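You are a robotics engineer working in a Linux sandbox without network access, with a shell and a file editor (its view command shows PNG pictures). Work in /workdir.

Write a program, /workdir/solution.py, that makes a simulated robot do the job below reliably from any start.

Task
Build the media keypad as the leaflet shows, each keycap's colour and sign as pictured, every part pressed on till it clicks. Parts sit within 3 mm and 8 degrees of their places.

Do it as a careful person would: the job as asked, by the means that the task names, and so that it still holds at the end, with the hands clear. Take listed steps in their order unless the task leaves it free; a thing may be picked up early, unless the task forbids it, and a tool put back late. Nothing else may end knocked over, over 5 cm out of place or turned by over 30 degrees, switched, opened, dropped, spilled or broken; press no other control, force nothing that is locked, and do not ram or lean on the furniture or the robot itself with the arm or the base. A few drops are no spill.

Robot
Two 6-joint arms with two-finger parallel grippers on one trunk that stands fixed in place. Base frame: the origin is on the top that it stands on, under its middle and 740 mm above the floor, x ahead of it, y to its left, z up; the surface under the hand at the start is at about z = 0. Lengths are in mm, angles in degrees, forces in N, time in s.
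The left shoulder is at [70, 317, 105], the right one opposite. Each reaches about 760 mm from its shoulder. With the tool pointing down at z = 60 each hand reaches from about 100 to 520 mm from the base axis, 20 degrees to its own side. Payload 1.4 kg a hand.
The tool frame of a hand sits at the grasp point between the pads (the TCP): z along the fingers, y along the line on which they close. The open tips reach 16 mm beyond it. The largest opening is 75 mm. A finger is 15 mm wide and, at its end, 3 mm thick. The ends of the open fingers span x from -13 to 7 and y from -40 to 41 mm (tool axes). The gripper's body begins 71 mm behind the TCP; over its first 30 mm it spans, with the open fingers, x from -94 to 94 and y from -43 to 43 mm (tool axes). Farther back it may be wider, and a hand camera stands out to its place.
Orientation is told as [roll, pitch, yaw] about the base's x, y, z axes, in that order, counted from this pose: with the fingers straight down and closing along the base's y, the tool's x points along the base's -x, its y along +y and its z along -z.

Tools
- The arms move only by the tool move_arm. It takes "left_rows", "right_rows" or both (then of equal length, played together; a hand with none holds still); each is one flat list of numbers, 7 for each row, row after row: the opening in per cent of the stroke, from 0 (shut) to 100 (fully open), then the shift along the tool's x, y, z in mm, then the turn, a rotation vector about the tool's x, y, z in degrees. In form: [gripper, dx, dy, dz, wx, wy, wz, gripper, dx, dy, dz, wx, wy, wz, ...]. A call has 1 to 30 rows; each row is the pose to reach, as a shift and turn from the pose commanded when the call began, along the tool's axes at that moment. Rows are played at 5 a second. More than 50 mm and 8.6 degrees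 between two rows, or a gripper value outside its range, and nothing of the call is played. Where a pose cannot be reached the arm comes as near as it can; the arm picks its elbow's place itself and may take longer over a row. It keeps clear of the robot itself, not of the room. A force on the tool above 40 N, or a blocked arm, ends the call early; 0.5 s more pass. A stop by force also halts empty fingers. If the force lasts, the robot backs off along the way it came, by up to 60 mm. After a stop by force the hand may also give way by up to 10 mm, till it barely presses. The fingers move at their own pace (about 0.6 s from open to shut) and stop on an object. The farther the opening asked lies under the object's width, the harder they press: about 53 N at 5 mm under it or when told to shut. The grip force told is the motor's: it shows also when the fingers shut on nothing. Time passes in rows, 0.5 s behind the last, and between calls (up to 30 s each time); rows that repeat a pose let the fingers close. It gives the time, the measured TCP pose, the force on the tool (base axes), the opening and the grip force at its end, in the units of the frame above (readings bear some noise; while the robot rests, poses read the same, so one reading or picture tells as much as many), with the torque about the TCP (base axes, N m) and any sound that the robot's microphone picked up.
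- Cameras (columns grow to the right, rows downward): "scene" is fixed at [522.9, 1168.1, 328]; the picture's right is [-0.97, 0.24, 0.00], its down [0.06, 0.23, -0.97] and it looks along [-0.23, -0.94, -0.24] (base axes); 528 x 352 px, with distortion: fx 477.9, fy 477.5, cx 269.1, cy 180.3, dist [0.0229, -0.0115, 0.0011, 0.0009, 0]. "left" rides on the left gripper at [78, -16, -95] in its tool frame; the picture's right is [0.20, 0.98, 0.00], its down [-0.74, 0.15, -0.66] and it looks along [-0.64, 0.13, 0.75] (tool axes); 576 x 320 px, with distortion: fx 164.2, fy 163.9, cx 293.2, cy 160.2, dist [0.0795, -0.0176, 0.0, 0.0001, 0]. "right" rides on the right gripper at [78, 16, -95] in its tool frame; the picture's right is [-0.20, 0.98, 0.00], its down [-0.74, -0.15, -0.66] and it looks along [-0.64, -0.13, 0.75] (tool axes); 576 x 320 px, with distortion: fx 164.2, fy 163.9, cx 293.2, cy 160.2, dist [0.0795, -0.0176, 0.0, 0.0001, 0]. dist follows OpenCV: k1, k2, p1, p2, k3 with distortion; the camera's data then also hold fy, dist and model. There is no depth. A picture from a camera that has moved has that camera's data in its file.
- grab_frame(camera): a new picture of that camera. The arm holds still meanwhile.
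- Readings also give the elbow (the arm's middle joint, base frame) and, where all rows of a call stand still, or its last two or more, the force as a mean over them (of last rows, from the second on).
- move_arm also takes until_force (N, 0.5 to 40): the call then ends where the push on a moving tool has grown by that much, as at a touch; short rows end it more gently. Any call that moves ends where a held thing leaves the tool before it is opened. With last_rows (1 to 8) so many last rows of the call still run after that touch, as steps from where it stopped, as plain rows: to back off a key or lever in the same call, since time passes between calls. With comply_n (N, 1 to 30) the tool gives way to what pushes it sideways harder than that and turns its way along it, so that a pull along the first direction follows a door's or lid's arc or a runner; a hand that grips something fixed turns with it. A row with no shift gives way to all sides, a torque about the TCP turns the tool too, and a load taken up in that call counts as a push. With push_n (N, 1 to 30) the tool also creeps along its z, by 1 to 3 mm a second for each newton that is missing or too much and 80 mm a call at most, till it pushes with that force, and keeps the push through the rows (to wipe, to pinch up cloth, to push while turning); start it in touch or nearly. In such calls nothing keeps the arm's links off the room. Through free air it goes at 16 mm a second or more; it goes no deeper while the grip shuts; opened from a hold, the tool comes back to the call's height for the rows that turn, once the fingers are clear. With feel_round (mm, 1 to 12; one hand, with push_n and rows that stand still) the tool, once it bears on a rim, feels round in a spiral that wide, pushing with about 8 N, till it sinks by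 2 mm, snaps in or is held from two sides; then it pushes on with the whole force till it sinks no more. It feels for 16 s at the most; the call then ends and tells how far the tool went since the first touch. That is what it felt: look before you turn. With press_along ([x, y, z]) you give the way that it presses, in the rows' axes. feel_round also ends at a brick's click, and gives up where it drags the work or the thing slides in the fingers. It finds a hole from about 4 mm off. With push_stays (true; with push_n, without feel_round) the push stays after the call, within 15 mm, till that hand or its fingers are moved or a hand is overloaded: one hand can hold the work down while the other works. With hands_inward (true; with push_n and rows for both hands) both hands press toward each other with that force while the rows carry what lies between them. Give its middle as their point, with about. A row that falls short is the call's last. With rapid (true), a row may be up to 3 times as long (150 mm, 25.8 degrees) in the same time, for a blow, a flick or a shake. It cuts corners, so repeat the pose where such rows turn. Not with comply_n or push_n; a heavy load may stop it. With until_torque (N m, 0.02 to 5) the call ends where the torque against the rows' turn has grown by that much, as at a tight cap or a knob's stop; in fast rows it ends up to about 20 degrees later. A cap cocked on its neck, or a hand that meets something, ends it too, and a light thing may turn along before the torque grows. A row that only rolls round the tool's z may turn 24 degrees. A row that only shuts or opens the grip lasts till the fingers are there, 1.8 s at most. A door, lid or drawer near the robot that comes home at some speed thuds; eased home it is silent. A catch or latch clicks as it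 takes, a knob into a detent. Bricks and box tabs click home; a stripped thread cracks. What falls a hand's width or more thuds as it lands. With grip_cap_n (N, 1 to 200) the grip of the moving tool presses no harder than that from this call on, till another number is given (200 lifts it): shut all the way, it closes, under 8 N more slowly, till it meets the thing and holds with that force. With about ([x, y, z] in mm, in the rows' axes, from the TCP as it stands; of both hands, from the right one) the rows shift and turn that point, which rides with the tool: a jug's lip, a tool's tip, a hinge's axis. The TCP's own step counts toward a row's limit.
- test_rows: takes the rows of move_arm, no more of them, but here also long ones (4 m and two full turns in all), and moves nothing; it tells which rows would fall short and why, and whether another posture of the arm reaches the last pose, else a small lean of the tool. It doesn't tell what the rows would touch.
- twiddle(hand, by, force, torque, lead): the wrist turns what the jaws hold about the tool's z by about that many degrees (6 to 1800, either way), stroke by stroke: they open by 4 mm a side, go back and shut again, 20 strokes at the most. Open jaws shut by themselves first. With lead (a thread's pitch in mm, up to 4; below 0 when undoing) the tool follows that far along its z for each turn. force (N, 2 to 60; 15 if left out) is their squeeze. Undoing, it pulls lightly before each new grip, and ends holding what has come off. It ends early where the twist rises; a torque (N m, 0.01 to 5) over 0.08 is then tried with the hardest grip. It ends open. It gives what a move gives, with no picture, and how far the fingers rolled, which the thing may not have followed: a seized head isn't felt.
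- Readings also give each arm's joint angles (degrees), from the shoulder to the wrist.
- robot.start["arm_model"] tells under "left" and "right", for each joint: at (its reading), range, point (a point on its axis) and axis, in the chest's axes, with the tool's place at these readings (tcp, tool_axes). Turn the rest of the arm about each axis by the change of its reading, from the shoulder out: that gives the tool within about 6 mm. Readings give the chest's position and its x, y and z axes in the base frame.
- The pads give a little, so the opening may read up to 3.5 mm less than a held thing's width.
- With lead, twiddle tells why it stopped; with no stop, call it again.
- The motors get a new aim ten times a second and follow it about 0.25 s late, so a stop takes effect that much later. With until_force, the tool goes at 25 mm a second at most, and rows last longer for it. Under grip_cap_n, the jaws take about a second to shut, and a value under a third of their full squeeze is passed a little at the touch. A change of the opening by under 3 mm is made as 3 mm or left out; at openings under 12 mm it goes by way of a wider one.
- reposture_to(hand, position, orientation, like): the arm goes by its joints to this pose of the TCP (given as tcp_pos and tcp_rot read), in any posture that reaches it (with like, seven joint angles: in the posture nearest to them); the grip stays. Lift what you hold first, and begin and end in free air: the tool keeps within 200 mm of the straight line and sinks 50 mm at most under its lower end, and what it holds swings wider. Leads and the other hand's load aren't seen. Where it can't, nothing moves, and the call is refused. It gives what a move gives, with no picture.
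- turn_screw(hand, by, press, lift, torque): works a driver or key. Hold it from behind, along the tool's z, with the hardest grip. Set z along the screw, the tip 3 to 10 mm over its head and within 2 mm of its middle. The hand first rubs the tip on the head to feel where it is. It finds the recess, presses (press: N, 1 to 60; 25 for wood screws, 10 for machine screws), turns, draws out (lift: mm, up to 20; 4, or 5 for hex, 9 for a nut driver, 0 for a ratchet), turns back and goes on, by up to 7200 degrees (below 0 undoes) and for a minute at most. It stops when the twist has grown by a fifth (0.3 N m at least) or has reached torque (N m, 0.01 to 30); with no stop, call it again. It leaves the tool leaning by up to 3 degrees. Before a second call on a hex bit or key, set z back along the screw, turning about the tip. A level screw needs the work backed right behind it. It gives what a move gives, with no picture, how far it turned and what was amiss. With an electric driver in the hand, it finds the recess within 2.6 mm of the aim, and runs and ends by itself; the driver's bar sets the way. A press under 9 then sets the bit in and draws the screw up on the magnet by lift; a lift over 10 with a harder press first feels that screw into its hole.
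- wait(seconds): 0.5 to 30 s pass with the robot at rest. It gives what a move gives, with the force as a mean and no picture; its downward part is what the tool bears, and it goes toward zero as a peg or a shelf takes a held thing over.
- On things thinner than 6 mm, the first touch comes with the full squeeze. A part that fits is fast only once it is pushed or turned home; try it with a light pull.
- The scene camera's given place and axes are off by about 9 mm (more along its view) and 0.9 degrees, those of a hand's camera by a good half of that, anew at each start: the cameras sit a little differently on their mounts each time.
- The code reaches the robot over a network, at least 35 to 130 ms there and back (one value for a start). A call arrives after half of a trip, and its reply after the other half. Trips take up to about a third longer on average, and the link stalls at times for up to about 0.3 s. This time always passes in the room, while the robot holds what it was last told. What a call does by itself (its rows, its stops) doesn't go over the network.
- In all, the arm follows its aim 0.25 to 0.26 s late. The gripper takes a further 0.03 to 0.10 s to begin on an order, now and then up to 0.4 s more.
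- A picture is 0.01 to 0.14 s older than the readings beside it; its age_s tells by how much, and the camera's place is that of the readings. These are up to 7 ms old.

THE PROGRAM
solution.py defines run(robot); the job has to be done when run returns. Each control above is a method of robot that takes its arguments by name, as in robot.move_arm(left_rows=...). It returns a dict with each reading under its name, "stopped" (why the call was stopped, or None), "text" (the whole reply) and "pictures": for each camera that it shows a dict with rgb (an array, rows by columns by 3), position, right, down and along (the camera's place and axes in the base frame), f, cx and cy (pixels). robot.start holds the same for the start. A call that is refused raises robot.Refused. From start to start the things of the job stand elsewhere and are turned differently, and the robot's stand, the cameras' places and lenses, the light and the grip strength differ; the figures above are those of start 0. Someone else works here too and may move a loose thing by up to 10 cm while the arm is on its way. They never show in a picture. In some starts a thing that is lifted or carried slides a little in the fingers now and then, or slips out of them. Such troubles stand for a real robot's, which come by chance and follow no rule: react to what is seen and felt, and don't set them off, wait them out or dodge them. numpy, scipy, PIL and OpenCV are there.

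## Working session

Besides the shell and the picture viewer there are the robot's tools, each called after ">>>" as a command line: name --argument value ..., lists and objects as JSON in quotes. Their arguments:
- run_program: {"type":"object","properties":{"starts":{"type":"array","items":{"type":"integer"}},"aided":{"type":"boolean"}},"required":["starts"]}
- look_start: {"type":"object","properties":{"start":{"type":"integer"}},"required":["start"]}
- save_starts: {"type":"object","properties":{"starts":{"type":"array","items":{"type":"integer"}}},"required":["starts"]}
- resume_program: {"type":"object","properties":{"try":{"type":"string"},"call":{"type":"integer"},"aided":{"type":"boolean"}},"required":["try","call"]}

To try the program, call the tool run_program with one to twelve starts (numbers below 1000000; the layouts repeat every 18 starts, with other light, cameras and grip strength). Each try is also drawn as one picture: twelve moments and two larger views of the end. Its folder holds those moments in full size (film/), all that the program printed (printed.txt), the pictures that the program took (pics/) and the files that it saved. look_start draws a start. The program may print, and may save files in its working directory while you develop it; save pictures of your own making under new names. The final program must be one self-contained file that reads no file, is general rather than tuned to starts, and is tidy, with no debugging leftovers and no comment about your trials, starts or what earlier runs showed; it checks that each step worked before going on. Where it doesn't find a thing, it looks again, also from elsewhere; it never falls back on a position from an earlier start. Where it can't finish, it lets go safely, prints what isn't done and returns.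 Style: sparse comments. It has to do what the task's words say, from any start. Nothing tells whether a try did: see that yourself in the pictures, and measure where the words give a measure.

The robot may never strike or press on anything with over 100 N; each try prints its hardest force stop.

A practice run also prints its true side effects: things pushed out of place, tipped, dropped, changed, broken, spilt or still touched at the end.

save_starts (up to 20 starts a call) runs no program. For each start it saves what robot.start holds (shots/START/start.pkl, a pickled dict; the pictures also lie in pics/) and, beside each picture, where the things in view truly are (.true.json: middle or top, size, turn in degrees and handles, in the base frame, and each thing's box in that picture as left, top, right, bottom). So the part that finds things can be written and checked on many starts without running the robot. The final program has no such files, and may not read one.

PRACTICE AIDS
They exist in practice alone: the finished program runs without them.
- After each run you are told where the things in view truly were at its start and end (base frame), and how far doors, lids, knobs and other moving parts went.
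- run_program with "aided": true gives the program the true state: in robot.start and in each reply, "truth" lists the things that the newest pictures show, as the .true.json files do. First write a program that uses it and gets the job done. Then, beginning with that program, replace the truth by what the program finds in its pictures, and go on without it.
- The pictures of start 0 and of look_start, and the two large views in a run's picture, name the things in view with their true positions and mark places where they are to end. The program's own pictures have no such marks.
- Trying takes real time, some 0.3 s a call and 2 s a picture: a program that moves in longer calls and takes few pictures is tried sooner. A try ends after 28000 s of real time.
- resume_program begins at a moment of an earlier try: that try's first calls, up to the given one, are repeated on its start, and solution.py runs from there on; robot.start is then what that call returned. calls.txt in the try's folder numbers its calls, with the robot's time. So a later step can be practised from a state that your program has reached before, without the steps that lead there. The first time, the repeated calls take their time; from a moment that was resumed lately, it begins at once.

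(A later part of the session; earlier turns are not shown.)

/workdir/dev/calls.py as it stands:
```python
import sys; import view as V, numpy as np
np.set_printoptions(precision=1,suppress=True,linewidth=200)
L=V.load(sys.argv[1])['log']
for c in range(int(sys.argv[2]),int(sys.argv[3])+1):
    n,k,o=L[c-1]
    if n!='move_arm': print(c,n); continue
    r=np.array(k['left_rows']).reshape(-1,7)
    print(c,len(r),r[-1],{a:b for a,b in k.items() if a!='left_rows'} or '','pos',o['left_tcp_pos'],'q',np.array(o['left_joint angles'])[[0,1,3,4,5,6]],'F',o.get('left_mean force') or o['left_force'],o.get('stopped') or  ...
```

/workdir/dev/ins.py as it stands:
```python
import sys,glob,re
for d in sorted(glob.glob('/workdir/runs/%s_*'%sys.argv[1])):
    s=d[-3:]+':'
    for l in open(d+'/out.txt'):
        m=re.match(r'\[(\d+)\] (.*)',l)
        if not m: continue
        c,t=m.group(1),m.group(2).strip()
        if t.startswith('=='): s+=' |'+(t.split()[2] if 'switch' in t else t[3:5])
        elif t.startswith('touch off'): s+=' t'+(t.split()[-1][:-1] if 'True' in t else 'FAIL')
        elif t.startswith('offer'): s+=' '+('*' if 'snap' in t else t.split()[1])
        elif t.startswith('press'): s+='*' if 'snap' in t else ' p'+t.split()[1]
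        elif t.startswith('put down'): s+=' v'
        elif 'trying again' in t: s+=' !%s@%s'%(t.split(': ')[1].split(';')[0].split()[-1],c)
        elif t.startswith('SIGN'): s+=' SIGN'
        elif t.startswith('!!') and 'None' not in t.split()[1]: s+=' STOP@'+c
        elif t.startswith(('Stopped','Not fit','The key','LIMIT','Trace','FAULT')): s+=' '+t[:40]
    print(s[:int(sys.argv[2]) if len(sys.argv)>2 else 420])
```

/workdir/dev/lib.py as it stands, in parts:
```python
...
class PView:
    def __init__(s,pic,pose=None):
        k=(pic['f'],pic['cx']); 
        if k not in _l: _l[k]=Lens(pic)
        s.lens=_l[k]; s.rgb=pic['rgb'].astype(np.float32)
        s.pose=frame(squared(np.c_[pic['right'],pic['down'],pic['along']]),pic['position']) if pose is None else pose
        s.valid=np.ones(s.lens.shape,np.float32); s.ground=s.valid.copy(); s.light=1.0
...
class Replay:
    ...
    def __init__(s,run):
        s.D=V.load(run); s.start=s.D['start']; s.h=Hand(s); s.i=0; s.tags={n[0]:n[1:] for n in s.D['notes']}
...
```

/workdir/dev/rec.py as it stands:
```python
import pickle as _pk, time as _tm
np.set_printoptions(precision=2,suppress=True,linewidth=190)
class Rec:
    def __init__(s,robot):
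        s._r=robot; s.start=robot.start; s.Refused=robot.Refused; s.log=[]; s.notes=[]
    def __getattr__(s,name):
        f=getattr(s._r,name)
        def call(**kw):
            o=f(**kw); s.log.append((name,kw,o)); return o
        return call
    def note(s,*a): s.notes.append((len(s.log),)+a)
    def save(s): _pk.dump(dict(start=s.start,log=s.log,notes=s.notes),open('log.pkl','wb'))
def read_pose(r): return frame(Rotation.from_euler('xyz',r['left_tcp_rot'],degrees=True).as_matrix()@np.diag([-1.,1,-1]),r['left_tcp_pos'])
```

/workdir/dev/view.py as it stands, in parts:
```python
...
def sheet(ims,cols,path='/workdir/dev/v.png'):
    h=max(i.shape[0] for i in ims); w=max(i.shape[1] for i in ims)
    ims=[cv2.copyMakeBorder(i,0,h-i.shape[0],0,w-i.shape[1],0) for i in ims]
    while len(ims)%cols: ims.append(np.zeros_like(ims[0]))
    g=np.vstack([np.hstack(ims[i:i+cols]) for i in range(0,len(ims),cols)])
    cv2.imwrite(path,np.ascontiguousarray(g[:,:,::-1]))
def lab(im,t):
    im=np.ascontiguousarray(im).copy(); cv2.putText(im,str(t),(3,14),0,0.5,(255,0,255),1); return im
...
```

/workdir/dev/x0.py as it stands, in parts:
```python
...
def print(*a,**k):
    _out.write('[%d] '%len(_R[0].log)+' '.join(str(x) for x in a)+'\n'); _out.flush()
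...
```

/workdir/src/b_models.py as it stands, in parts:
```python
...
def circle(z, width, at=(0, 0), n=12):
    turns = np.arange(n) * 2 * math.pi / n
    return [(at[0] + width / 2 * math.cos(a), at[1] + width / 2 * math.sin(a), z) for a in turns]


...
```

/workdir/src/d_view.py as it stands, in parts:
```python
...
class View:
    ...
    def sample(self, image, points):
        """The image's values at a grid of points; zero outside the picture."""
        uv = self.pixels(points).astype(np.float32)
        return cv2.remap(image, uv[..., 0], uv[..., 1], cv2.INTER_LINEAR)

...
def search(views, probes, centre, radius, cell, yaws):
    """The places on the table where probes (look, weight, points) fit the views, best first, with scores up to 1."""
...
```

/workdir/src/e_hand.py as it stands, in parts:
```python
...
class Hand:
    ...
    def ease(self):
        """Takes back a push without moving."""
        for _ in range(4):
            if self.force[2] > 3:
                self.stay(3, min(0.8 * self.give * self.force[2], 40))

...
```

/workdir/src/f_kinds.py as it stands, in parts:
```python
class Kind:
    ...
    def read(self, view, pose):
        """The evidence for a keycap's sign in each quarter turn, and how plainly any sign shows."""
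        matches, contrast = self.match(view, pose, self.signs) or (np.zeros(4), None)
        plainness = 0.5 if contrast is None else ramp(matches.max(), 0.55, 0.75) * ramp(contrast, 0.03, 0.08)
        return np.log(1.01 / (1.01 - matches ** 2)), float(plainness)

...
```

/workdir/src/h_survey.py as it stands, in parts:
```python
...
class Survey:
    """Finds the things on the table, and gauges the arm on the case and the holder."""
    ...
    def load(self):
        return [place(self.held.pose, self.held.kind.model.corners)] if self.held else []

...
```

```bash
cd /workdir; python dev/ins.py 038 900; cat dev/o.sh; grep -n "" runs/038_start251/out.txt | sed -n '1,400p' | grep -v "sink\|settled\|track\|eased" | cut -c1-200 | tail -90
```

```text
251: |1 t-1.3 6.4 v STOP@68 !out@68 !was@76 t-0.5 2.2* |2 v t-0.9 0.9* |3 v t-0.1 0.8* |4 v t-0.2 0.5* |5 v t-0.6 1.2* |6 Stopped: no switch is to be seen. Not fitted: switch 6, blue keycap, green
253: |1 t-1.3 0.6* |2 t-0.6 0.5* |3 v t-0.6
255: |1 t-1.6 1.1* |2 t-0.5 5.3 0.7* |3
256: |1 t0.8 0.4* |2 v t0.5 0.9* |3 v t-0.3 0.8* |4 !nothing@182 v t0.7 0.9* |5 v t0.6 0.9* |6 v t0.0 1.1* |bl t0.6 * |gr t0.8 * |pu t0.0 * |ye !nothing@494 t0.1 * |re t0.8 * |wh t0.7 * |di t-0.2 6.8 * |kn t-0.8 * The keypad is built.
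257: |1 t-1.7 6.0 1.6* |2 v t-0.8 0.7* |3 v t-1.8 1.4* |4 v t-1.1 0.9* |5 v t-0.7 0.9* |6 v t-1.0 6.0 6.0 1.2* |bl t0.9 * |gr t-0.4 * |pu t-0.2 * |ye t0.6 * |re v t-0.3 * |wh t0.6 3.1 * |di t0.2 7.0 6.2 7.3 * |kn !something@723 t2.8 9.1 * The keypad is built.
259: |1 t-1.1 1.1* |2
260: |1 t-2.3 2.1* |2 t-0.6 0.6* |3 t0.1 1.2* |4 v t-1.0 0.9* |5 v t-0.9 0.7* |6 v t-0.3 1.0* |bl t-1.1 * |gr t-1.1 * |pu t-1.8 * |ye t-1.0 * |re t-0.8 * |wh t-1.1 * |di v t0.8 * |kn t1.0 * The keypad is built.
261: |1 t-0.4 0.9* |2 t-0.1 0.9* |3 t0.0 0.7* |4 v t-0.6 1.1* |5 v t-0.1 1.5* |6 v t-0.2 6.1 1.3* |bl t1.4 * |gr t0.6 * |pu t0.2 * |ye t0.7 * |re t1.1 * |wh t0.6 * |di t0.8 * |kn t2.3 * The keypad is built.
262: |1 t0.8 0.9* |2 t0.5 1.1* |3 t1.1 0.5* |4 v STOP@177 !out@177 t0.7 0.8* |5 v t-1.1 1.4* |6 v t-0.7 1.3* |bl t1.5 * |gr t0.1 * |pu t-0.3 * |ye t0.4 * |re t0.3 * |wh t-0.4 * |di v t1.2 6.5 6.1 6.4 * |kn t-0.6 * The keypad is built.
263: |1 t-1.2 6.2 1.8* |2 t-1.7 1.0* |3 v t-1.6 1.4* |4 v t-0.8 0.5* |5 v t-1.0 0.9* |6 v t-0.6 0.8* |bl v t-1.8 3.4 * |gr t-0.2 * |pu v t-1.3 3.8 * |ye t-1.4 * |re t-1.3 * |wh t-0.2 * |di t-0.8 * |kn t-0.9 * The keypad is built.
264: |1 t-0.9 0.9* |2 t-0.8 1.0* |3 t-0.9 3.4* |4
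266: |1 v t-0.5 0.8* |2 t-0.9 1.8* |3 t-1.3 0.9* |4 v t-0.6 0.6* |5 v t-1.4 1.3* |6 v t-1.5 1.6* |bl v t-0.3 3.6 * |gr t-0.2 * |pu t0.3 * |ye t-0.2 * |re t-0.5 * |wh t-0.7 * |di v t-1.6 * |kn t-1.5 * The keypad is built.
#!/bin/bash
# o.sh RUN [from] [to] : log lines between calls
awk -F'[][]' -v a=${2:-16} -v b=${3:-9999} '$2>=a && $2<=b' /workdir/runs/$1/out.txt | grep -v "${V:-track\|hold step\|eased}" | cut -c1-${W:-135}
67:[128]      push 20 tip [1.7 1.4 -2.8] F14
69:[130]   press True snap
70:[131] == switch 2 t 380 cpu 189
72:[136]   examine [543.9 610.5 8.4] y20 t0 m0.67 fl(0, False) lean0 moved 1.0 
73:[136]   grasp c9.4 p34 sk0 o25 cov21 drop 3.2 r568
74:[142]   feel 2.0 F7
75:[148]   grip err [1.1 0.0 1.0] dz -1.4
76:[150]    hold step [0.4 -0.1 -0.2] [0.1 0.2 -0.0] at [2.0 -0.2 14.9] w 14.4 sure True
77:[151]   put down at [322 484] tilt hand 34 part 0
78:[154]   feel 1.2 F4
79:[160]   examine [330.3 489.7 8.2] y34 t0 m0.69 fl(0, False) lean0 moved 10.3 
80:[164]   examine [330.5 490.0 8.1] y33 t0 m0.69 fl(0, False) lean0 moved 0.4 
81:[164]   grasp c0.4 p0 sk0 o25 cov28 drop 5.6 r332
82:[169]   feel 0.2 F6
83:[170]   grip err [-0.2 0.2 -0.3] dz 0.3
84:[172]    hold step [-1.8 -0.1 -0.0] [-0.1 0.1 0.5] at [1.2 -0.1 16.6] w 14.4 sure True
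86:[175]    hold step [0.3 0.2 -0.0] [-0.0 0.1 0.4] at [1.5 0.1 16.5] w 14.4 sure True
89:[179]   touch off True [0.6 -0.1 -0.9]
91:[181]    hold step [0.5 0.1 -0.0] [-0.1 0.1 0.5] at [2.3 -0.1 15.7] w 14.4 sure True
95:[185]   offer 0.9 
99:[192]   feel 0.0 F4
100:[193]    !! None snap F [-0.9 2.2 13.6] w 0.0
101:[193]      push 20 tip [0.1 1.6 -2.4] F14
103:[195]   press True snap
104:[196] == switch 3 t 636 cpu 223
105:[202]   examine [620.3 450.3 8.4] y-20 t0 m0.74 fl(0, False) lean0 moved 2.4 
106:[202]   grasp c8.2 p40 sk0 o25 cov24 drop 2.4 r576
107:[206]   feel 1.3 F5
108:[210]   grip err [-0.7 0.5 -0.5] dz 0.8
109:[212]    hold step [0.2 0.2 -0.2] [0.1 -0.1 0.0] at [7.6 0.1 12.7] w 14.4 sure True
110:[213]   put down at [337 460] tilt hand 40 part 1
111:[218]   feel 1.3 F3
112:[224]   examine [346.1 465.6 8.2] y29 t0 m0.68 fl(0, False) lean0 moved 10.8 
113:[228]   examine [346.0 465.8 8.2] y30 t0 m0.69 fl(0, False) lean0 moved 0.2 
114:[228]   grasp c0.3 p0 sk0 o25 cov28 drop 5.7 r332
115:[236]   feel -0.2 F5
116:[237]   grip err [-0.3 0.1 -0.1] dz 0.1
117:[239]    hold step [-1.3 0.1 0.0] [-0.0 0.1 0.5] at [1.6 0.2 16.6] w 14.4 sure True
119:[242]    hold step [0.4 -0.0 0.0] [0.1 0.2 -0.1] at [2.0 0.1 16.6] w 14.4 sure True
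122:[246]   touch off True [0.0 -0.0 -0.1]
124:[248]    hold step [0.1 -0.1 -0.0] [-0.1 -0.2 0.5] at [1.7 0.1 16.5] w 14.4 sure True
127:[253]   offer 0.8 
131:[259]   feel 0.0 F4
132:[260]    !! None snap F [-0.9 1.8 14.2] w 0.0
133:[260]      push 20 tip [0.7 1.1 -1.8] F14
135:[262]   press True snap
136:[263] == switch 4 t 871 cpu 257
138:[269]   examine [618.4 494.2 8.1] y51 t0 m0.70 fl(0, False) lean0 moved 3.2 
139:[269]   grasp c12.3 p45 sk9 o27 cov16 drop 0.5 r585
140:[272]   feel 2.6 F8
141:[274]   grip err [1.7 -0.0 -0.8] dz -0.6
142:[276]    hold step [1.0 1.0 -1.0] [0.1 0.2 -0.2] at [5.2 0.5 14.2] w 14.2 sure True
143:[277]   put down at [337 460] tilt hand 45 part 0
144:[282]   feel 2.2 F7
145:[288]   examine [342.4 462.4 8.2] y-30 t0 m0.73 fl(0, False) lean0 moved 5.9 
146:[288]   grasp c0.3 p0 sk0 o25 cov28 drop 5.7 r326
147:[292]   feel -0.1 F6
148:[294]   grip err [0.3 1.8 -0.2] dz 0.2
149:[296]    hold step [-0.1 0.4 -0.0] [-0.0 0.2 0.6] at [1.4 0.4 16.4] w 14.4 sure True
151:[299]    hold step [0.2 -0.4 -0.0] [-0.2 0.1 0.4] at [1.6 0.1 16.4] w 14.4 sure True
155:[304]   touch off True [0.2 -0.0 -0.2]
157:[306]    hold step [0.5 -0.5 0.0] [-0.2 0.2 0.1] at [2.0 -0.0 16.2] w 14.4 sure True
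160:[315]   offer 0.5 
164:[321]   feel -0.0 F6
165:[322]    !! None snap F [-1.1 2.4 15.4] w 0.0
166:[322]      push 20 tip [0.7 0.4 -2.1] F15
168:[324]   press True snap
169:[325] == switch 5 t 1109 cpu 301
170:[331]   examine [671.9 497.5 8.2] y46 t0 m0.65 fl(0, False) lean0 moved 2.9 
171:[331]   grasp c13.6 p50 sk0 o25 cov14 drop None r636
172:[337]   grip err [1.8 0.3 -0.3] dz -1.2
173:[340]    hold step [0.8 -0.2 0.2] [-0.2 -0.3 -0.3] at [6.9 -0.2 14.5] w 14.4 sure True
174:[341]   put down at [337 460] tilt hand 45 part 6
175:[346]   feel 1.3 F6
176:[352]   examine [339.4 461.5 8.2] y-29 t0 m0.80 fl(0, False) lean0 moved 3.0 
177:[352]   grasp c0.3 p0 sk0 o25 cov28 drop 5.7 r324
178:[355]   feel -0.0 F7
179:[358]   grip err [0.4 -1.1 0.2] dz -0.2
180:[360]    hold step [-1.5 0.1 0.0] [0.1 0.1 -0.4] at [0.1 0.1 16.1] w 14.5 sure True
182:[363]    hold step [-0.1 0.2 -0.0] [0.0 0.1 0.1] at [0.1 0.3 16.1] w 14.5 sure True
186:[368]   touch off True [0.5 -0.1 -0.6]
188:[370]    hold step [0.2 0.1 -0.0] [0.1 -0.1 -0.2] at [0.8 0.1 15.4] w 14.5 sure True
191:[374]   offer 1.2 
195:[380]   feel -0.1 F6
196:[381]    !! None snap F [-0.7 1.7 14.7] w 0.0
197:[381]      push 20 tip [-0.1 -0.1 -2.1] F15
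199:[383]   press True snap
200:[384] == switch 6 t 1322 cpu 329
201:[444] Stopped: no switch is to be seen.
202:[445] Not fitted: switch 6, blue keycap, green keycap, purple keycap, yellow keycap, red keycap, white keycap, display, knob
```

```bash
cd /workdir; awk '/== purple/,/== yellow/' runs/038_start266/out.txt | cut -c1-200
```

```text
[440] == purple keycap t 1266 cpu 319
[445]   examine [138.2 186.4 8.7] y-130 t0 m0.93 fl(4.0, False) lean0 moved 0.3 
[449]   grasp c9.8 p0 sk14 o31 cov21 drop 1.0 r138
[456]   feel -0.5 F5
[457]   grip err [1.2 -0.7 -0.5] dz 0.5
[459]    hold step [-3.0 0.2 -0.0] [0.0 0.2 0.1] at [-2.2 0.2 19.0] w 16.8 sure True
[462]    track case [-0.1 -1.3 -0.0 -0.5] c 0.16
[462]    hold step [0.1 -0.4 0.1] [-0.2 0.3 0.2] at [-2.1 -0.2 19.0] w 16.8 sure True
[466]   touch off True [-0.2 0.0 0.3]
[468]    track case [0.6 1.1 0.0 -0.0] c 0.19
[468]    hold step [0.0 -0.4 0.1] [-0.2 0.4 0.4] at [-2.4 -0.1 19.3] w 16.8 sure True
[470]      settled part [1.2 0.6 10.9] t1 F-0
[471]      sink part [-0.3 -0.6 2.1] t1 F3
[472]      sink part [-0.3 -0.6 1.3] t1 F4
[473]      push 20 part [-0.5 0.0 -0.4] t1 F15
[474]    !! None snap F [0.8 -2.9 25.4] w 16.8
[474]      push 30 part [-2.6 -0.8 -3.2] t1 F25
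[476]    !! None pop F [-2.0 -1.3 4.2] w 16.8
[477]      eased part [-1.3 -0.7 1.2] t2 F1
[477]   offer 1.7 snap
[477]      eased part [-1.3 -0.7 1.2] t2 F1
[479] == yellow keycap t 1378 cpu 334
```

```bash
cd /workdir; python dev/calls.py 038_start266 469 479; for s in 253 255 259 264; do echo == $s; ls runs/038_start$s; tail -3 runs/038_start$s/out.txt | cut -c1-200; tail -2 runs/038_start$s/calls.txt | cut -c1-200; done; nproc; free -g; uptime
```

```text
469 1 [0.  2.6 0.5 9.2 0.8 1.1 0.2]  pos [345.6, 380.9, 51.2] q [ -9.7  13.6 106.2  60.3  89.4 -48.5] F [0.3, 0.0, 0.4]  
470 1 [ 0.  -6.9  2.9 -8.6 -1.5 -2.3  0. ]  pos [348.8, 379.1, 52.5] q [ -9.6  13.3 106.2  59.7  89.  -48.5] F [0.0, 0.6, -0.2]  
471 8 [ 0.   6.1 -3.5 20.1  3.2  3.2 -0.4]  pos [347.0, 380.2, 43.8] q [ -9.8  15.3 106.   59.8  89.1 -48.6] F [-1.55, -0.51, 3.08]  
472 3 [ 0.   0.3 -0.3  2.1  0.3  0.3 -0. ]  pos [347.0, 380.3, 43.0] q [ -9.8  15.4 106.   59.8  89.1 -48.6] F [-1.02, -0.64, 4.17]  
473 7 [0. 0. 0. 0. 0. 0. 0.] {'push_n': 20, 'press_along': [-0.0019750114905832936, 0.01665001010380994, 0.9998594283663855]} pos [347.3, 380.6, 41.3] q [ -9.7  15.6 106.2  59.4  89.4 -48.4] F [0.49, -1.85, 14.87]  
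474 7 [0. 0. 0. 0. 0. 0. 0.] {'push_n': 30, 'press_along': [-0.00404098126105017, 0.014375945225942047, 0.9998884951179848]} pos [345.4, 379.8, 38.6] q [ -9.2  15.6 107.   58.7  90.1 -48.1] F [0.75, -2.87, 25.37]  snap
475 3 [  0.    0.8  -0.6 -26.5   0.    0.    0. ]  pos [347.2, 380.1, 40.9] q [ -9.2  15.4 106.6  59.   90.1 -48.2] F [0.56, -2.52, 12.87]  
476 3 [  0.    0.3  -0.2 -13.7   0.    0.    0. ]  pos [346.8, 380.4, 42.6] q [ -9.6  15.8 105.7  60.   89.5 -48.4] F [-1.96, -1.31, 4.17]  pop
477 3 [ 0.   0.1 -0.1 -4.4  0.   0.   0. ]  pos [346.3, 380.5, 42.9] q [ -9.7  15.8 105.6  60.4  89.3 -48.5] F [-1.57, -1.46, 1.06]  
478 3 [38.4  1.  -0.7 -0.4 -0.3  0.1 -0. ]  pos [346.4, 381.0, 43.0] q [ -9.8  15.8 105.6  60.3  89.3 -48.5] F [-0.35, -0.34, 0.36]  
479 2 [ 38.4  -1.    0.7 -28.2  -0.7  -0.6   0. ]  pos [344.0, 380.9, 61.6] q [ -9.8  15.3 102.   65.6  89.4 -48.5] F [-0.7, -0.1, -1.9]  
== 253
out.txt
pics
printed.txt
solution.py
[149]      settled part [-0.3 -9.0 8.3] t0 F-0
[150]      sink part [0.3 -8.6 5.3] t1 F3
[151]   touch off True [0.4 -0.1 -0.6]
== 255
out.txt
pics
printed.txt
solution.py
[101]   press True snap
[102] == switch 3 t 227 cpu 100
[106]    track holder [0.8 -0.0 0.0 0.5] c 0.05
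== 259
out.txt
pics
printed.txt
solution.py
[70] == switch 2 t 179 cpu 97
[76]    track holder [12.4 8.3 0.0 -0.3] c 0.10
[76]   examine [526.1 545.9 14.1] y46 t0 m0.68 fl(12.0, True) lean0 moved 18.3 
== 264
out.txt
pics
printed.txt
solution.py
[153]   grasp c8.0 p40 sk0 o25 cov24 drop 2.3 r511
[158]   feel 0.8 F9
[162]   grip err [-0.0 -0.2 0.7] dz -0.5
2
               total        used        free      shared  buff/cache   available
Mem:               3           0           3           0           0           3
Swap:              0           0           0
 18:25:31 up 12:15,  0 users,  load average: 0.18, 1.19, 4.72tail: cannot open 'runs/038_start253/calls.txt' for reading: No such file or directory
tail: cannot open 'runs/038_start255/calls.txt' for reading: No such file or directory
tail: cannot open 'runs/038_start259/calls.txt' for reading: No such file or directory
tail: cannot open 'runs/038_start264/calls.txt' for reading: No such file or directory
```

```bash
cd /workdir; sed -n 1,70p runs/038_start251/out.txt | cut -c1-220
```

```text
[2] found case [363 322 -88]
[2] agreed 1 of 1 ['[3 3]']
[4] agreed 2 of 2 ['[3 3]']
[6] agreed 3 of 3 ['[5 14]']
[8] agreed 4 of 4 ['[4 4]']
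[10] found holder [535 504 46]
[10] agreed 1 of 1 ['[5 6 3 3]']
[12] agreed 2 of 2 ['[6 6 4 4]']
[14] agreed 3 of 3 ['[4 4 5 5]']
[16] found tray [175 173 49]
[16] survey {'case': '[367 318 -86]', 'holder': '[531 502 -134]', 'tray': '[175 173 49]', 'leaflet': '[547 120 -129]'} [('kno', '[126 118]', 0.9), ('pur', '[141 173]', 0.9), ('yel', '[176 140]', 0.8), ('blu', '[174 208]'
[16] == switch 1 t 57 cpu 68
[20]    track holder [0.5 3.2 0.0 0.4] c 0.04
[20]   examine [467.0 532.5 8.4] y-9 t0 m0.77 fl(0, False) lean0 moved 2.5 
[20]   grasp c7.0 p14 sk0 o20 cov22 drop None r469
[26]   grip err [-0.3 -0.3 0.4] dz -0.4
[28]    hold step [0.5 0.3 -0.1] [-0.1 0.1 -0.5] at [5.4 0.4 14.9] w 14.2 sure True
[31]    track case [0.7 0.5 -0.0 -0.1] c 0.04
[31]    hold step [0.4 0.4 -0.1] [0.1 0.1 0.2] at [5.8 0.8 14.8] w 14.2 sure True
[33]      settled part [-0.0 -9.9 8.2] t1 F0
[34]      sink part [0.1 -11.1 4.8] t0 F4
[35]   touch off True [0.9 -0.2 -1.3]
[37]    track case [-0.1 0.5 0.0 0.2] c 0.03
[37]    hold step [0.3 0.4 -0.1] [0.2 0.0 0.1] at [6.6 0.6 13.5] w 14.2 sure True
[42]      settled part [0.1 1.1 9.8] t0 F-1
[43]      sink part [-0.1 2.3 5.5] t1 F6
[44]      wiggled part [-0.2 2.9 5.5] t1 F9
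[44]   offer 6.4 
[45]   TUG False
[46]   put down at [337 460] tilt hand 14 part 0
[50]   feel 0.7 F6
[56]   examine [336.8 462.0 8.1] y29 t0 m0.73 fl(0, False) lean0 moved 2.1 
[56]   grasp c0.3 p0 sk0 o25 cov28 drop 5.6 r320
[59]   feel 0.2 F7
[64]   grip err [3.2 0.4 -1.4] dz 1.4
[66]    hold step [-1.1 0.0 0.0] [-0.2 0.2 1.2] at [-1.7 -0.0 17.8] w 14.4 sure True
[68]    !! stopped in row 10 (left hand): the held thing left the tool; the commanded pose is now the measured one None F [-1.1 -0.5 -0.8] w 0.0
[68] switch 1: it slipped out; trying again
[69]    !! None thud F [1.7 1.5 0.4] w 56.1
[71]   examine None 
[74]   examine None 
[76]   examine None 
[76] switch 1: it is not where it was; trying again
[79]    track holder [-1.0 -3.5 0.0 -0.2] c 0.06
[79]   examine [533.3 420.5 8.3] y41 t0 m0.71 fl(0, False) lean0 moved 2.1 
[85]    track holder [0.6 0.4 0.0 -0.1] c 0.03
[85]   examine [536.5 418.8 8.0] y40 t0 m0.62 fl(0, False) lean0 moved 3.6 
[89]   grasp c8.7 p-7 sk0 o25 cov7 drop None r490
[94]   grip err [0.4 -0.7 0.3] dz -0.2
[96]    hold step [-3.2 0.2 -0.4] [0.2 0.1 -0.6] at [-3.3 0.2 14.7] w 14.5 sure True
[99]    track case [0.5 -1.7 0.5 -0.1] c 0.03
[99]    hold step [0.0 -0.2 -0.0] [-0.1 -0.1 0.2] at [-3.3 0.0 14.6] w 14.5 sure True
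[108]      unsettled part [0.3 -8.8 8.4] t2 F-0
[109]      sink part [0.4 -8.9 5.4] t1 F3
[110]   touch off True [0.4 -0.1 -0.5]
[112]    track case [-0.5 -0.2 0.0 -0.1] c 0.03
[112]    hold step [0.3 -0.2 0.0] [0.0 0.1 -0.2] at [-2.6 -0.0 14.2] w 14.5 sure True
[116]      settled part [-0.0 0.8 8.7] t0 F1
[117]      sink part [0.3 -0.8 1.8] t2 F5
[117]   offer 2.2 
[118]      eased part [0.6 -1.5 2.2] t2 F0
[125]      settled tip [0.7 0.9 4.4] F0
[126]      sink tip [1.1 0.5 0.2] F3
[127]      sink tip [1.4 0.4 0.1] F5
[127]   feel -0.4 F5
[128]    !! None snap F [-0.3 2.9 13.8] w 0.0
[128]      push 20 tip [1.7 1.4 -2.8] F14
[130]      eased tip [1.4 0.5 -0.7] F2
[130]   press True snap
[131] == switch 2 t 380 cpu 189
```

```bash
cd /workdir; python dev/calls.py 038_start251 63 71; sed -n 66,71p runs/038_start251/calls.txt | cut -c1-400; python dev/calls.py 038_start262 172 180; dev/o.sh 038_start262 165 195; ls runs/038_start251/film runs/038_start251/pics | head -60
```

```text
63 1 [32.8 -2.1 -0.   0.4 -0.  -0.3  0.4]  pos [336.7, 464.9, 22.2] q [-24.7  16.4 109.1  55.7  86.7 -86. ] F [1.0, 1.8, 0.4]  
64 1 [32.8  0.8 -3.   2.   0.8  3.1 -0.7]  pos [335.1, 466.3, 23.5] q [-23.8  16.5 109.1  55.9  89.  -84.8] F [-0.2, 1.1, -0.1]  
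65 3 [ 0.   0.2  2.3 -3.  -0.8 -0.3  0. ]  pos [335.5, 465.9, 23.7] q [-23.7  16.5 109.1  55.9  89.  -84.8] F [-0.75, -0.33, 0.2]  
66 grab_frame
67 4 [  0.   -1.    0.6 -55.1  -0.9  -0.1   0. ]  pos [334.9, 465.2, 72.6] q [-23.6  13.2 101.7  66.4  89.  -84.7] F [-0.8, 0.0, -1.8]  
68 24 [   0.  -114.1  -14.4    1.3   -3.8   -3.  -154.8]  pos [322.2, 416.6, 77.6] q [-21.   13.2 100.7  66.2  90.2 -18.9] F [-1.1, -0.5, -0.8] stopped in row 10 (left hand): the held thing left the tool; the commanded pose is now the measured one 
69 15 [ 74.7   0.2  -1.   15.2   0.1   1.8 -89.5]  pos [322.9, 414.5, 60.9] q [-31.2  11.1 107.3  63.6  89.8  59.6] F [1.7, 1.5, 0.4]  thud
70 2 [74.7 -0.6 -3.6 21.6 -0.2 -1.   0.3]  pos [327.0, 416.7, 45.9] q [-31.   11.6 110.1  58.8  90.2  60. ] F [-0.3, -0.6, 0.7]  
71 grab_frame
66 173.8 s grab_frame
67 175.5 s move_arm
68 178.1 s move_arm
69 183.7 s move_arm
70 184.8 s move_arm
71 184.9 s grab_frame
172 1 [32.8  0.6  0.1 -0.6  0.   0.3  0.2]  pos [333.7, 454.0, 20.9] q [-35.6  16.9 109.   57.7  93.4  85.9] F [0.2, 0.5, -0.5]  
173 1 [32.8 -1.5  1.5  1.7  0.1  3.1 -0.8]  pos [333.3, 454.9, 21.1] q [-37.   16.8 109.4  57.2  91.   85.1] F [2.8, 1.5, -0.2]  
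174 3 [ 0.   0.2 -1.8 -2.   0.3 -0.3 -0. ]  pos [332.2, 455.3, 20.5] q [-37.2  16.8 109.5  57.2  90.9  84.6] F [0.43, -0.02, 0.07]  
175 grab_frame
176 4 [  0.   -1.    2.2 -52.    0.6  -0.1  -0. ]  pos [332.1, 454.6, 69.2] q [-37.2  13.5 102.3  67.6  90.9  84.7] F [-0.1, -0.7, -1.7]  
177 11 [  0.  144.1 131.6   7.9   0.4  -2.8  61.7]  pos [332.8, 453.9, 71.4] q [-37.   13.  102.3  67.5  91.   84.6] F [-1.4, -0.4, -2.0] stopped in row 1 (left hand): the held thing left the tool; the commanded pose is now the measured one 
178 15 [74.7 -0.  -0.2  6.2  0.2  2.4 89.9]  pos [331.2, 455.4, 65.7] q [-30.4  23.6  90.4  70.2  89.4   1.9] F [-1.8, -1.5, -0.2]  
179 2 [74.7  3.3  1.7 24.3 -0.9  0.   0.7]  pos [329.1, 454.0, 47.1] q [-30.2  23.5  94.7  65.5  89.6   1.6] F [0.1, 1.1, 0.7]  
180 grab_frame
[173]   grip err [0.7 -0.3 -0.4] dz 0.4
[177]    !! stopped in row 1 (left hand): the held thing left the tool; the commanded pose is now the measured one None F [-1.4 -0.4 -2
[177] switch 4: it slipped out; trying again
[180]   examine [339.8 463.3 8.2] y27 t0 m0.70 fl(0, False) lean0 moved 0.6 
[180]   grasp c0.6 p0 sk0 o25 cov28 drop 5.7 r325
[184]   feel -0.2 F5
[185]   grip err [0.6 -0.1 0.3] dz -0.3
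[192]      settled part [0.4 8.8 7.6] t0 F1
[193]      sink part [0.8 8.8 6.6] t1 F5
[194]   touch off True [-0.5 0.1 0.7]
runs/038_start251/film:
00_0s.png
01_57s.png
02_130s.png
03_164s.png
04_236s.png
05_362s.png
06_572s.png
07_794s.png
08_1127s.png
09_1335s.png
10_1577s.png
11_1819s.png

runs/038_start251/pics:
000_left.json
000_left.png
000_right.json
000_right.png
000_scene.json
000_scene.png
003_left.json
003_left.png
005_left.json
005_left.png
008_left.json
008_left.png
010_left.json
010_left.png
013_left.json
013_left.png
016_left.json
016_left.png
019_left.json
019_left.png
022_left.json
022_left.png
027_left.json
027_left.png
037_left.json
037_left.png
041_left.json
041_left.png
048_left.json
048_left.png
071_left.json
071_left.png
083_left.json
083_left.png
089_left.json
089_left.png
092_left.json
092_left.png
095_left.json
095_left.png
099_left.json
099_left.png
106_left.json
106_left.png
121_left.json
```

```bash
cd /workdir
for d in runs/0[23]*_start*; do if [ -f $d/out.txt ] && grep -q "left the tool" $d/out.txt; then echo "== $d"; grep -B4 -A4 "left the tool" $d/out.txt | grep -v "track\|settled\|sink" | cut -c1-170; fi; done 2>/dev/null | head -150; grep -l " pop" runs/*/out.txt; grep -h "!!" runs/*/out.txt | awk '{print $4}' | sort | uniq -c
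```

```text
== runs/023_start111
[172]    hold step [-0.0 0.4 0.0] [-0.0 0.0 0.4] at [0.9 -0.6 13.0] mis 14 w 14.6 sure True
[179]   put down at [320 450] tilt hand 7 part 0
[181]    !! stopped in row 9 (left hand): the held thing left the tool; the commanded pose is now the measured one None F [1.0 0.6 -0.2] w 0.0
[181] switch 3: it slipped out; trying again
[184]   examine [328.6 458.8 8.3] y120 t77 m0.73 fl(0, False) lean0 moved 13.6 key sw[338 447 8] y28 t79;
[188]   examine [327.5 458.5 8.4] y119 t77 m0.80 fl(0, False) lean0 moved 1.2 key sw[338 447 8] y28 t79;
[188]   grasp c8.1 p-14 sk0 o25 cov26 drop 4.7 r313
== runs/024_start135
[195]   feel -0.8 F4
[196]    !! None snap F [0.5 -1.6 13.4] w 2.9
[196]      push 20 tip [0.9 0.1 -3.0] F13
[198]      eased tip [1.2 0.9 -1.6] F2
[199]    !! stopped in row 2 (left hand): the held thing left the tool; the commanded pose is now the measured one None F [-0.7 0.2 -0.9] w 0.0
[199] == switch 5 t 298 cpu 47
[203]   examine [583.4 514.9 8.1] y-23 t80 m0.44 fl(0, False) lean0 moved 0.8 key sw[586 518 8] y-116 t79;
[203]   grasp c14.7 p34 sk0 o25 cov2 drop 0.5 r564
== runs/030_start157
[66]   examine [501.0 323.7 8.3] y48 t0 m0.75 fl(0, False) lean0 moved 1.6 key sw[501 328 8] y48 t0;
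[66]   grasp c1.2 p14 sk0 o25 cov22 drop 4.3 r442
[70]   feel -0.3 F4
[78]    hold step [1.7 0.1 -0.4] [0.0 0.2 -0.1] at [5.6 0.1 15.4] w 14.4 sure True
[79]    !! stopped in row 4 (left hand): the held thing left the tool; the commanded pose is now the measured one None F [-1.0 -0.1 -0.8] w 0.0
[79] switch 2: it slipped out; trying again
[82]   examine [520.0 312.4 8.1] y48 t140 m0.75 fl(0, False) lean1 moved 22.2 key sw[521 313 7] y48 t140;
[86]   examine None key sw[521 313 7] y48 t140;
[89]   examine [520.4 309.5 7.4] y48 t116 m0.61 fl(0, False) lean0 moved 3.0 key sw[521 313 7] y48 t140;
--
[332]   examine [615.5 443.8 8.4] y39 t0 m0.67 fl(0, False) lean0 moved 3.8 key sw[618 446 8] y127 t0;
[332]   grasp c9.6 p40 sk0 o25 cov15 drop 3.9 r569
[336]   feel 1.8 F10
[343]    hold step [1.0 -0.3 -0.8] [0.1 0.1 0.1] at [8.3 -0.6 14.5] w 14.4 sure True
[344]    !! stopped in row 4 (left hand): the held thing left the tool; the commanded pose is now the measured one None F [-2.0 0.6 -1.3] w 0.0
[344] switch 5: it slipped out; trying again
[347]   examine [601.1 432.5 8.4] y43 t4 m0.30 fl(0, False) lean0 moved 16.2 key sw[601 432 7] y130 t140;
[352]   examine [599.1 427.9 7.6] y-49 t114 m0.66 fl(0, False) lean0 moved 5.1 key sw[601 432 7] y130 t140;
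[355]   grasp c15.1 p50 sk10 o28 cov26 drop 0.5 r546
== runs/036_start194
[609]   put down at [306 505] tilt hand 39 part 26
[612]   feel 6.6 F6
[612] display: something lies in the way; trying again
[613]   put down at [335 532] tilt hand 39 part 26
[614]    !! stopped in row 5 (left hand): the held thing left the tool; the commanded pose is now the measured one None F [-1.2 -1.3 -1.2] w 0.0
[614] display: it slipped out; trying again
[618]   examine [317.8 465.2 8.3] y-88 t180 m0.35 fl(0, False) lean0 moved 35.6 
[622]   examine [315.8 461.9 7.8] y-89 t180 m0.70 fl(0, False) lean0 moved 3.9 displa[318 464 9] y-90 t180;
[622]   grasp c17.7 p45 sk0 o43 cov41 drop 2.2 r297
== runs/038_start251
[56]   grasp c0.3 p0 sk0 o25 cov28 drop 5.6 r320
[59]   feel 0.2 F7
[64]   grip err [3.2 0.4 -1.4] dz 1.4
[66]    hold step [-1.1 0.0 0.0] [-0.2 0.2 1.2] at [-1.7 -0.0 17.8] w 14.4 sure True
[68]    !! stopped in row 10 (left hand): the held thing left the tool; the commanded pose is now the measured one None F [-1.1 -0.5 -0.8] w 0.0
[68] switch 1: it slipped out; trying again
[69]    !! None thud F [1.7 1.5 0.4] w 56.1
[71]   examine None 
[74]   examine None 
== runs/038_start262
[159]   grasp c0.3 p0 sk0 o25 cov28 drop 5.8 r324
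[164]   feel 0.3 F6
[173]   grip err [0.7 -0.3 -0.4] dz 0.4
[175]    hold step [-1.2 0.2 0.0] [-0.0 0.3 -0.1] at [1.2 0.2 15.9] w 14.5 sure True
[177]    !! stopped in row 1 (left hand): the held thing left the tool; the commanded pose is now the measured one None F [-1.4 -0.4 -2.0] w 0.0
[177] switch 4: it slipped out; trying again
[180]   examine [339.8 463.3 8.2] y27 t0 m0.70 fl(0, False) lean0 moved 0.6 
[180]   grasp c0.6 p0 sk0 o25 cov28 drop 5.7 r325
[184]   feel -0.2 F5
runs/024_start130/out.txt
runs/033_start184/out.txt
runs/038_start266/out.txt
     12 in
      3 pop
    844 snap
      1 thud
```

View /workdir/runs/038_start251/film.png

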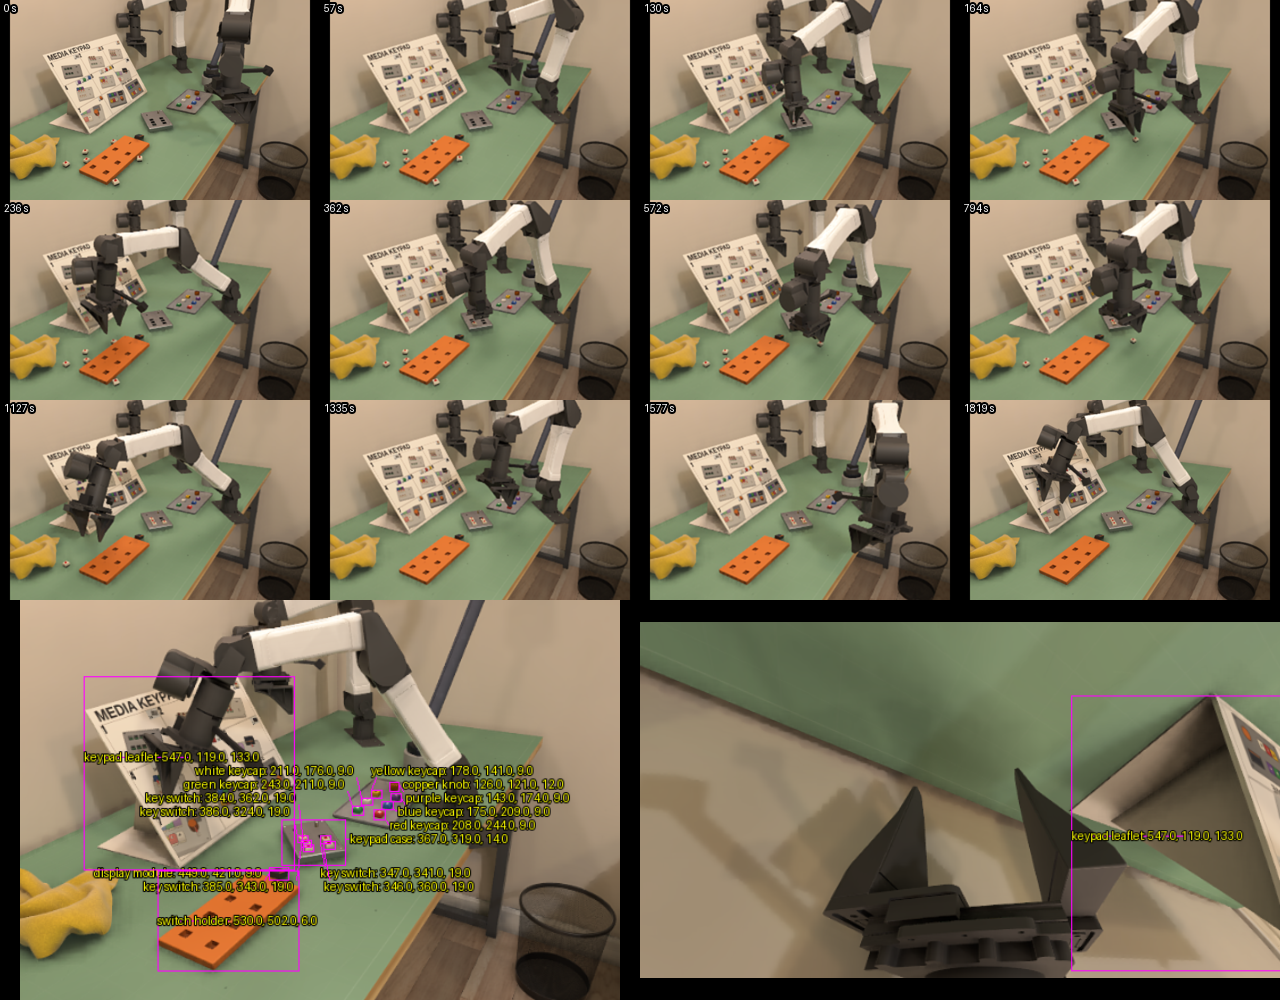

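```bash
cd /workdir/dev; cat > t85.py <<'E'
from lib import *
import pickle
ims=[]
for n in (17,14,4,10,5,8):
    st=pickle.load(open('/workdir/shots/%d/start.pkl'%n,'rb'))
    v=Survey.__init__.__globals__['View'](st['pictures']['scene'])
    g=np.dstack(np.meshgrid(np.arange(900,-200,-3.),np.arange(900,-300,-3.),[0],indexing='ij'))
    im=v.sample(v.rgb,g).clip(0,255).astype(np.uint8).copy()
    for x in range(-200,900,100):
        for y in range(-300,900,100): cv2.circle(im,(int((900-y)/3),int((900-x)/3)),1,(255,255,255),-1)
    for p,c in (((337,460),(255,0,0)),((322,417),(0,0,255)),((60,300),(255,0,255)),((0,0),(0,0,0))): cv2.circle(im,(int((900-p[1])/3),int((900-p[0])/3)),4,c,-1)
    ims.append(V.lab(im,n))
V.sheet(ims,3)
E
python t85.py; cd ..; for r in 024_start130 033_start184; do echo == $r; grep -B8 -A6 " pop" runs/$r/out.txt | cut -c1-150; done
```

```text
== 024_start130
[198]      sink part [-0.8 -0.1 5.1] t1 F4
[199]      wiggled part [-2.6 0.8 4.6] t2 F9
[202]    track case [0.1 0.9 0.3 0.1] mis 16
[202]    hold step [-0.1 0.2 0.0] [0.0 0.1 0.2] at [1.3 0.2 16.3] mis 21 w 14.3 sure True
[210]      unsettled part [0.6 0.8 8.0] t1 F0
[211]      sink part [0.5 0.5 3.6] t1 F3
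[212]    !! None snap F [-1.6 -0.3 1.1] w 14.3
[212]      sink part [0.4 0.4 -0.6] t1 F1
[213]    !! None pop F [-1.3 -0.9 6.0] w 14.3
[213]      sink part [0.3 0.1 -1.0] t1 F6
[214]      eased part [0.1 -0.9 -0.6] t2 F1
[215]    !! None snap F [-2.4 -0.3 2.2] w 21.3
[216] == switch 4 t 366 cpu 95
[220]   examine [681.7 474.8 9.0] y37 t1 m0.75 fl(0, False) lean0 moved 16.0 
[223]   examine [700.8 486.0 18.4] y29 t3 m0.66 fl(0, False) lean1 moved 24.1 key sw[664 463 8] y-145 t0;
== 033_start184
[626]    track case [-4.4 10.0 -0.2 6.5] mis 23
[626]   examine [484.7 324.6 19.0] y-49 t0 m0.64 fl(16.8, True) lean0 moved 2.4 displa[468 315 20] y-51 t4;
[626]   grasp c0.5 p7 sk0 o43 cov56 drop 3.3 r426
[631]      settled tip [-2.6 4.8 2.9] F0
[632]   feel -0.8 F7
[637]      unsettled tip [-5.0 6.5 -8.5] F-0
[637]      settled tip [-5.0 6.5 -8.5] F-0
[639]    hold step [-0.7 0.0 0.1] [-0.2 0.1 0.4] at [4.5 0.2 19.7] w 32.9 sure True
[640]    !! None pop F [0.0 0.1 -1.0] w 32.9
[643]    track case [-0.5 2.8 -0.1 -2.5] mis 8
[643]    hold step [0.0 0.1 0.2] [-0.1 0.5 0.1] at [4.5 0.3 19.9] w 32.9 sure True
[647]      settled part [0.4 -8.1 8.9] t0 F0
[648]      sink part [0.3 -8.1 5.6] t0 F1
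[649]      sink part [0.2 -8.2 5.3] t0 F6
[650]   touch off True [0.4 -0.1 -0.6]
```

View /workdir/dev/v.png

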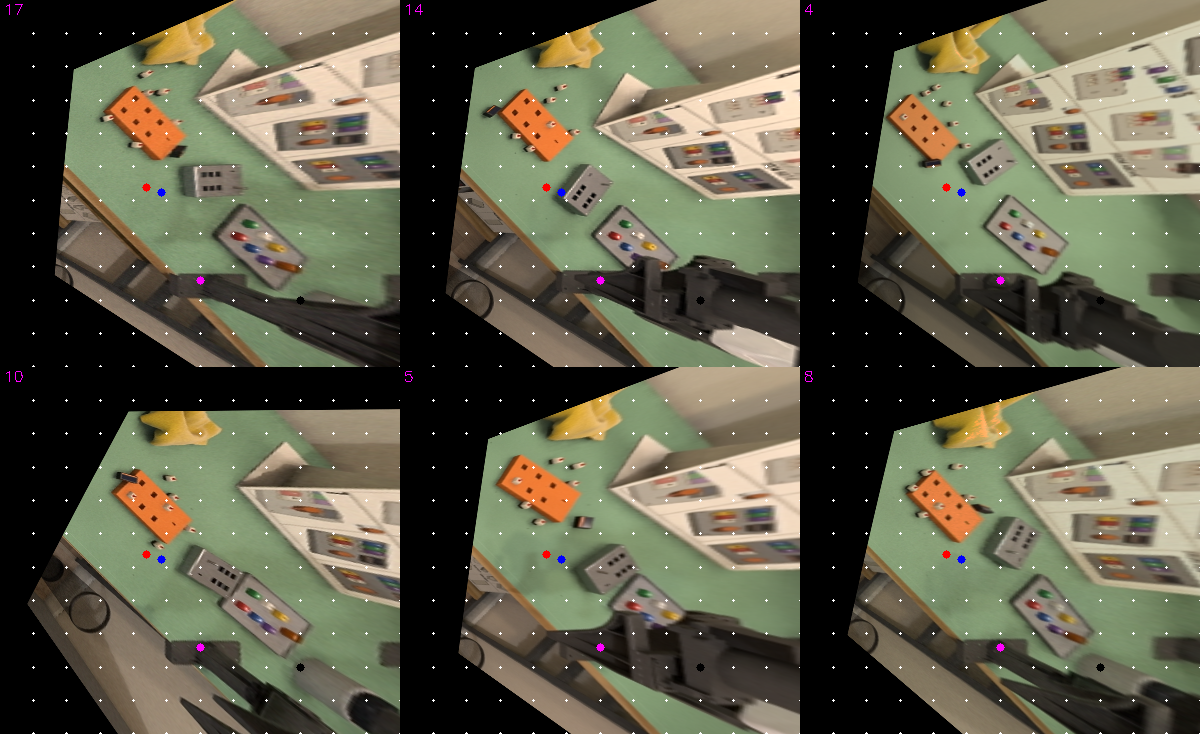

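```bash
cd /workdir/dev; cat > t86.py <<'E'
import glob,re,numpy as np
rows=[]
for d in sorted(glob.glob('/workdir/runs/03[2-9]_*')+glob.glob('/workdir/runs/04*')):
    try: L=open(d+'/out.txt').read().split('\n')
    except: continue
    cur='';g=None;e=None
    for i,l in enumerate(L):
        if '==' in l: cur=l
        if ' grasp c' in l: g=l; e=None
        if 'grip err' in l: e=l
        if 'hold step' in l and g and 'switch' in cur:
            m=re.search(r'at \[(\S+) (\S+) (\S+)\].* w (\S+)',l); p=int(re.search(r' p(-?\d+)',g).group(1)); sk=int(re.search(r' sk(-?\d+)',g).group(1))
            x,y,z,w=map(float,m.groups())
            out=any('left the tool' in k for k in L[i:i+4])
            if abs(p)<=14 and sk==0 and 'p0' in g and 'cov28' in g or out: rows.append((z,x,p,w,d[-12:],l[:6],out,e and e[6:50]))
            g=None
rows.sort(reverse=True)
print(len(rows),np.percentile([r[0] for r in rows],[5,25,50,75,95]))
for r in rows[:16]: print(r)
E
python t86.py; cat > t87.py <<'E'
from lib import *
ims=[]
for run,c in (('038_start251',66),('038_start262',175),('038_start251',172)):
    D=V.load(run); im=D['log'][c-1][2]['pictures']['left']['rgb'][::-1,::-1]
    ims.append(V.lab(cv2.resize(im[100:260,170:370],None,fx=2,fy=2,interpolation=cv2.INTER_CUBIC),c))
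V.sheet(ims,3)
E
python t87.py; python calls.py 038_start251 56 66
```

```text
162 [15.605 16.1   16.35  16.6   17.4  ]
(19.1, 3.5, 0, 14.3, '032_start181', '[348] ', False, None)
(17.8, -1.7, 0, 14.4, '038_start251', '[66]  ', True, ' grip err [3.2 0.4 -1.4] dz 1.4')
(17.7, 2.0, 0, 14.4, '032_start157', '[462] ', False, None)
(17.7, 0.4, 0, 14.3, '036_start196', '[47]  ', False, None)
(17.6, 2.6, 0, 14.3, '036_start193', '[266] ', False, None)
(17.6, 2.0, 0, 14.2, '037_start230', '[241] ', False, '  grip err [-1.1 -0.3 -1.3] dz 1.3')
(17.5, 1.7, 0, 14.4, '036_start195', '[31]  ', False, None)
(17.5, 1.7, 0, 14.3, '035_start192', '[32]  ', False, None)
(17.4, 1.8, 0, 14.4, '036_start201', '[113] ', False, None)
(17.4, 1.1, 0, 14.3, '037_start231', '[292] ', False, '  grip err [-0.1 -0.1 -0.1] dz 0.1')
(17.4, -0.2, 0, 14.5, '036_start197', '[278] ', False, None)
(17.3, 0.8, 0, 14.5, '037_start230', '[305] ', False, '  grip err [0.1 -0.8 -1.0] dz 1.0')
(17.3, 0.8, 0, 14.3, '036_start193', '[197] ', False, None)
(17.3, -1.3, 0, 14.4, '037_start236', '[109] ', False, '  grip err [1.9 -0.1 -1.0] dz 1.0')
(17.1, 2.3, 0, 14.4, '038_start263', '[79]  ', False, ' grip err [-0.6 0.9 -0.5] dz 0.5')
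(17.1, 1.8, 0, 14.5, '037_start238', '[353] ', False, '  grip err [-0.3 1.0 -0.0] dz 0.0')
56 grab_frame
57 3 [32.8 -1.6  1.9 -4.5 -0.7 -0.3 -0. ]  pos [334.3, 461.8, 44.6] q [-22.6  14.4 107.   60.1  90.1 -83.8] F [-0.51, -0.28, -0.22]  
58 1 [32.8  3.3  1.  14.2  0.6  0.4  0. ]  pos [336.0, 465.2, 35.3] q [-23.   15.6 107.7  58.1  90.2 -84.1] F [-0.9, -1.0, 0.1]  
59 9 [32.8 -0.4  0.4 24.9 -0.   0.   0. ]  pos [337.5, 465.8, 15.9] q [-23.   17.4 110.   53.9  90.2 -84.1] F [0.65, -0.92, 7.21]  
60 4 [ 32.8  -0.3   4.5 -25.   -1.5  -0.2  -0. ]  pos [335.1, 464.9, 24.3] q [-23.   16.5 109.1  56.1  90.2 -84.1] F [-0.71, -0.25, -0.6]  
61 1 [32.8 -1.3 -2.1  6.9  1.  -3.1  0.5]  pos [336.5, 463.7, 22.7] q [-24.   16.5 109.1  56.   87.6 -85.7] F [0.2, -0.6, -0.8]  
62 1 [32.8  1.7  0.2  0.1 -0.1 -0.8 -0.5]  pos [334.9, 466.1, 22.2] q [-24.8  16.5 109.1  56.   87.  -85.9] F [-0.9, -0.7, 0.2]  
63 1 [32.8 -2.1 -0.   0.4 -0.  -0.3  0.4]  pos [336.7, 464.9, 22.2] q [-24.7  16.4 109.1  55.7  86.7 -86. ] F [1.0, 1.8, 0.4]  
64 1 [32.8  0.8 -3.   2.   0.8  3.1 -0.7]  pos [335.1, 466.3, 23.5] q [-23.8  16.5 109.1  55.9  89.  -84.8] F [-0.2, 1.1, -0.1]  
65 3 [ 0.   0.2  2.3 -3.  -0.8 -0.3  0. ]  pos [335.5, 465.9, 23.7] q [-23.7  16.5 109.1  55.9  89.  -84.8] F [-0.75, -0.33, 0.2]  
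66 grab_frame
```

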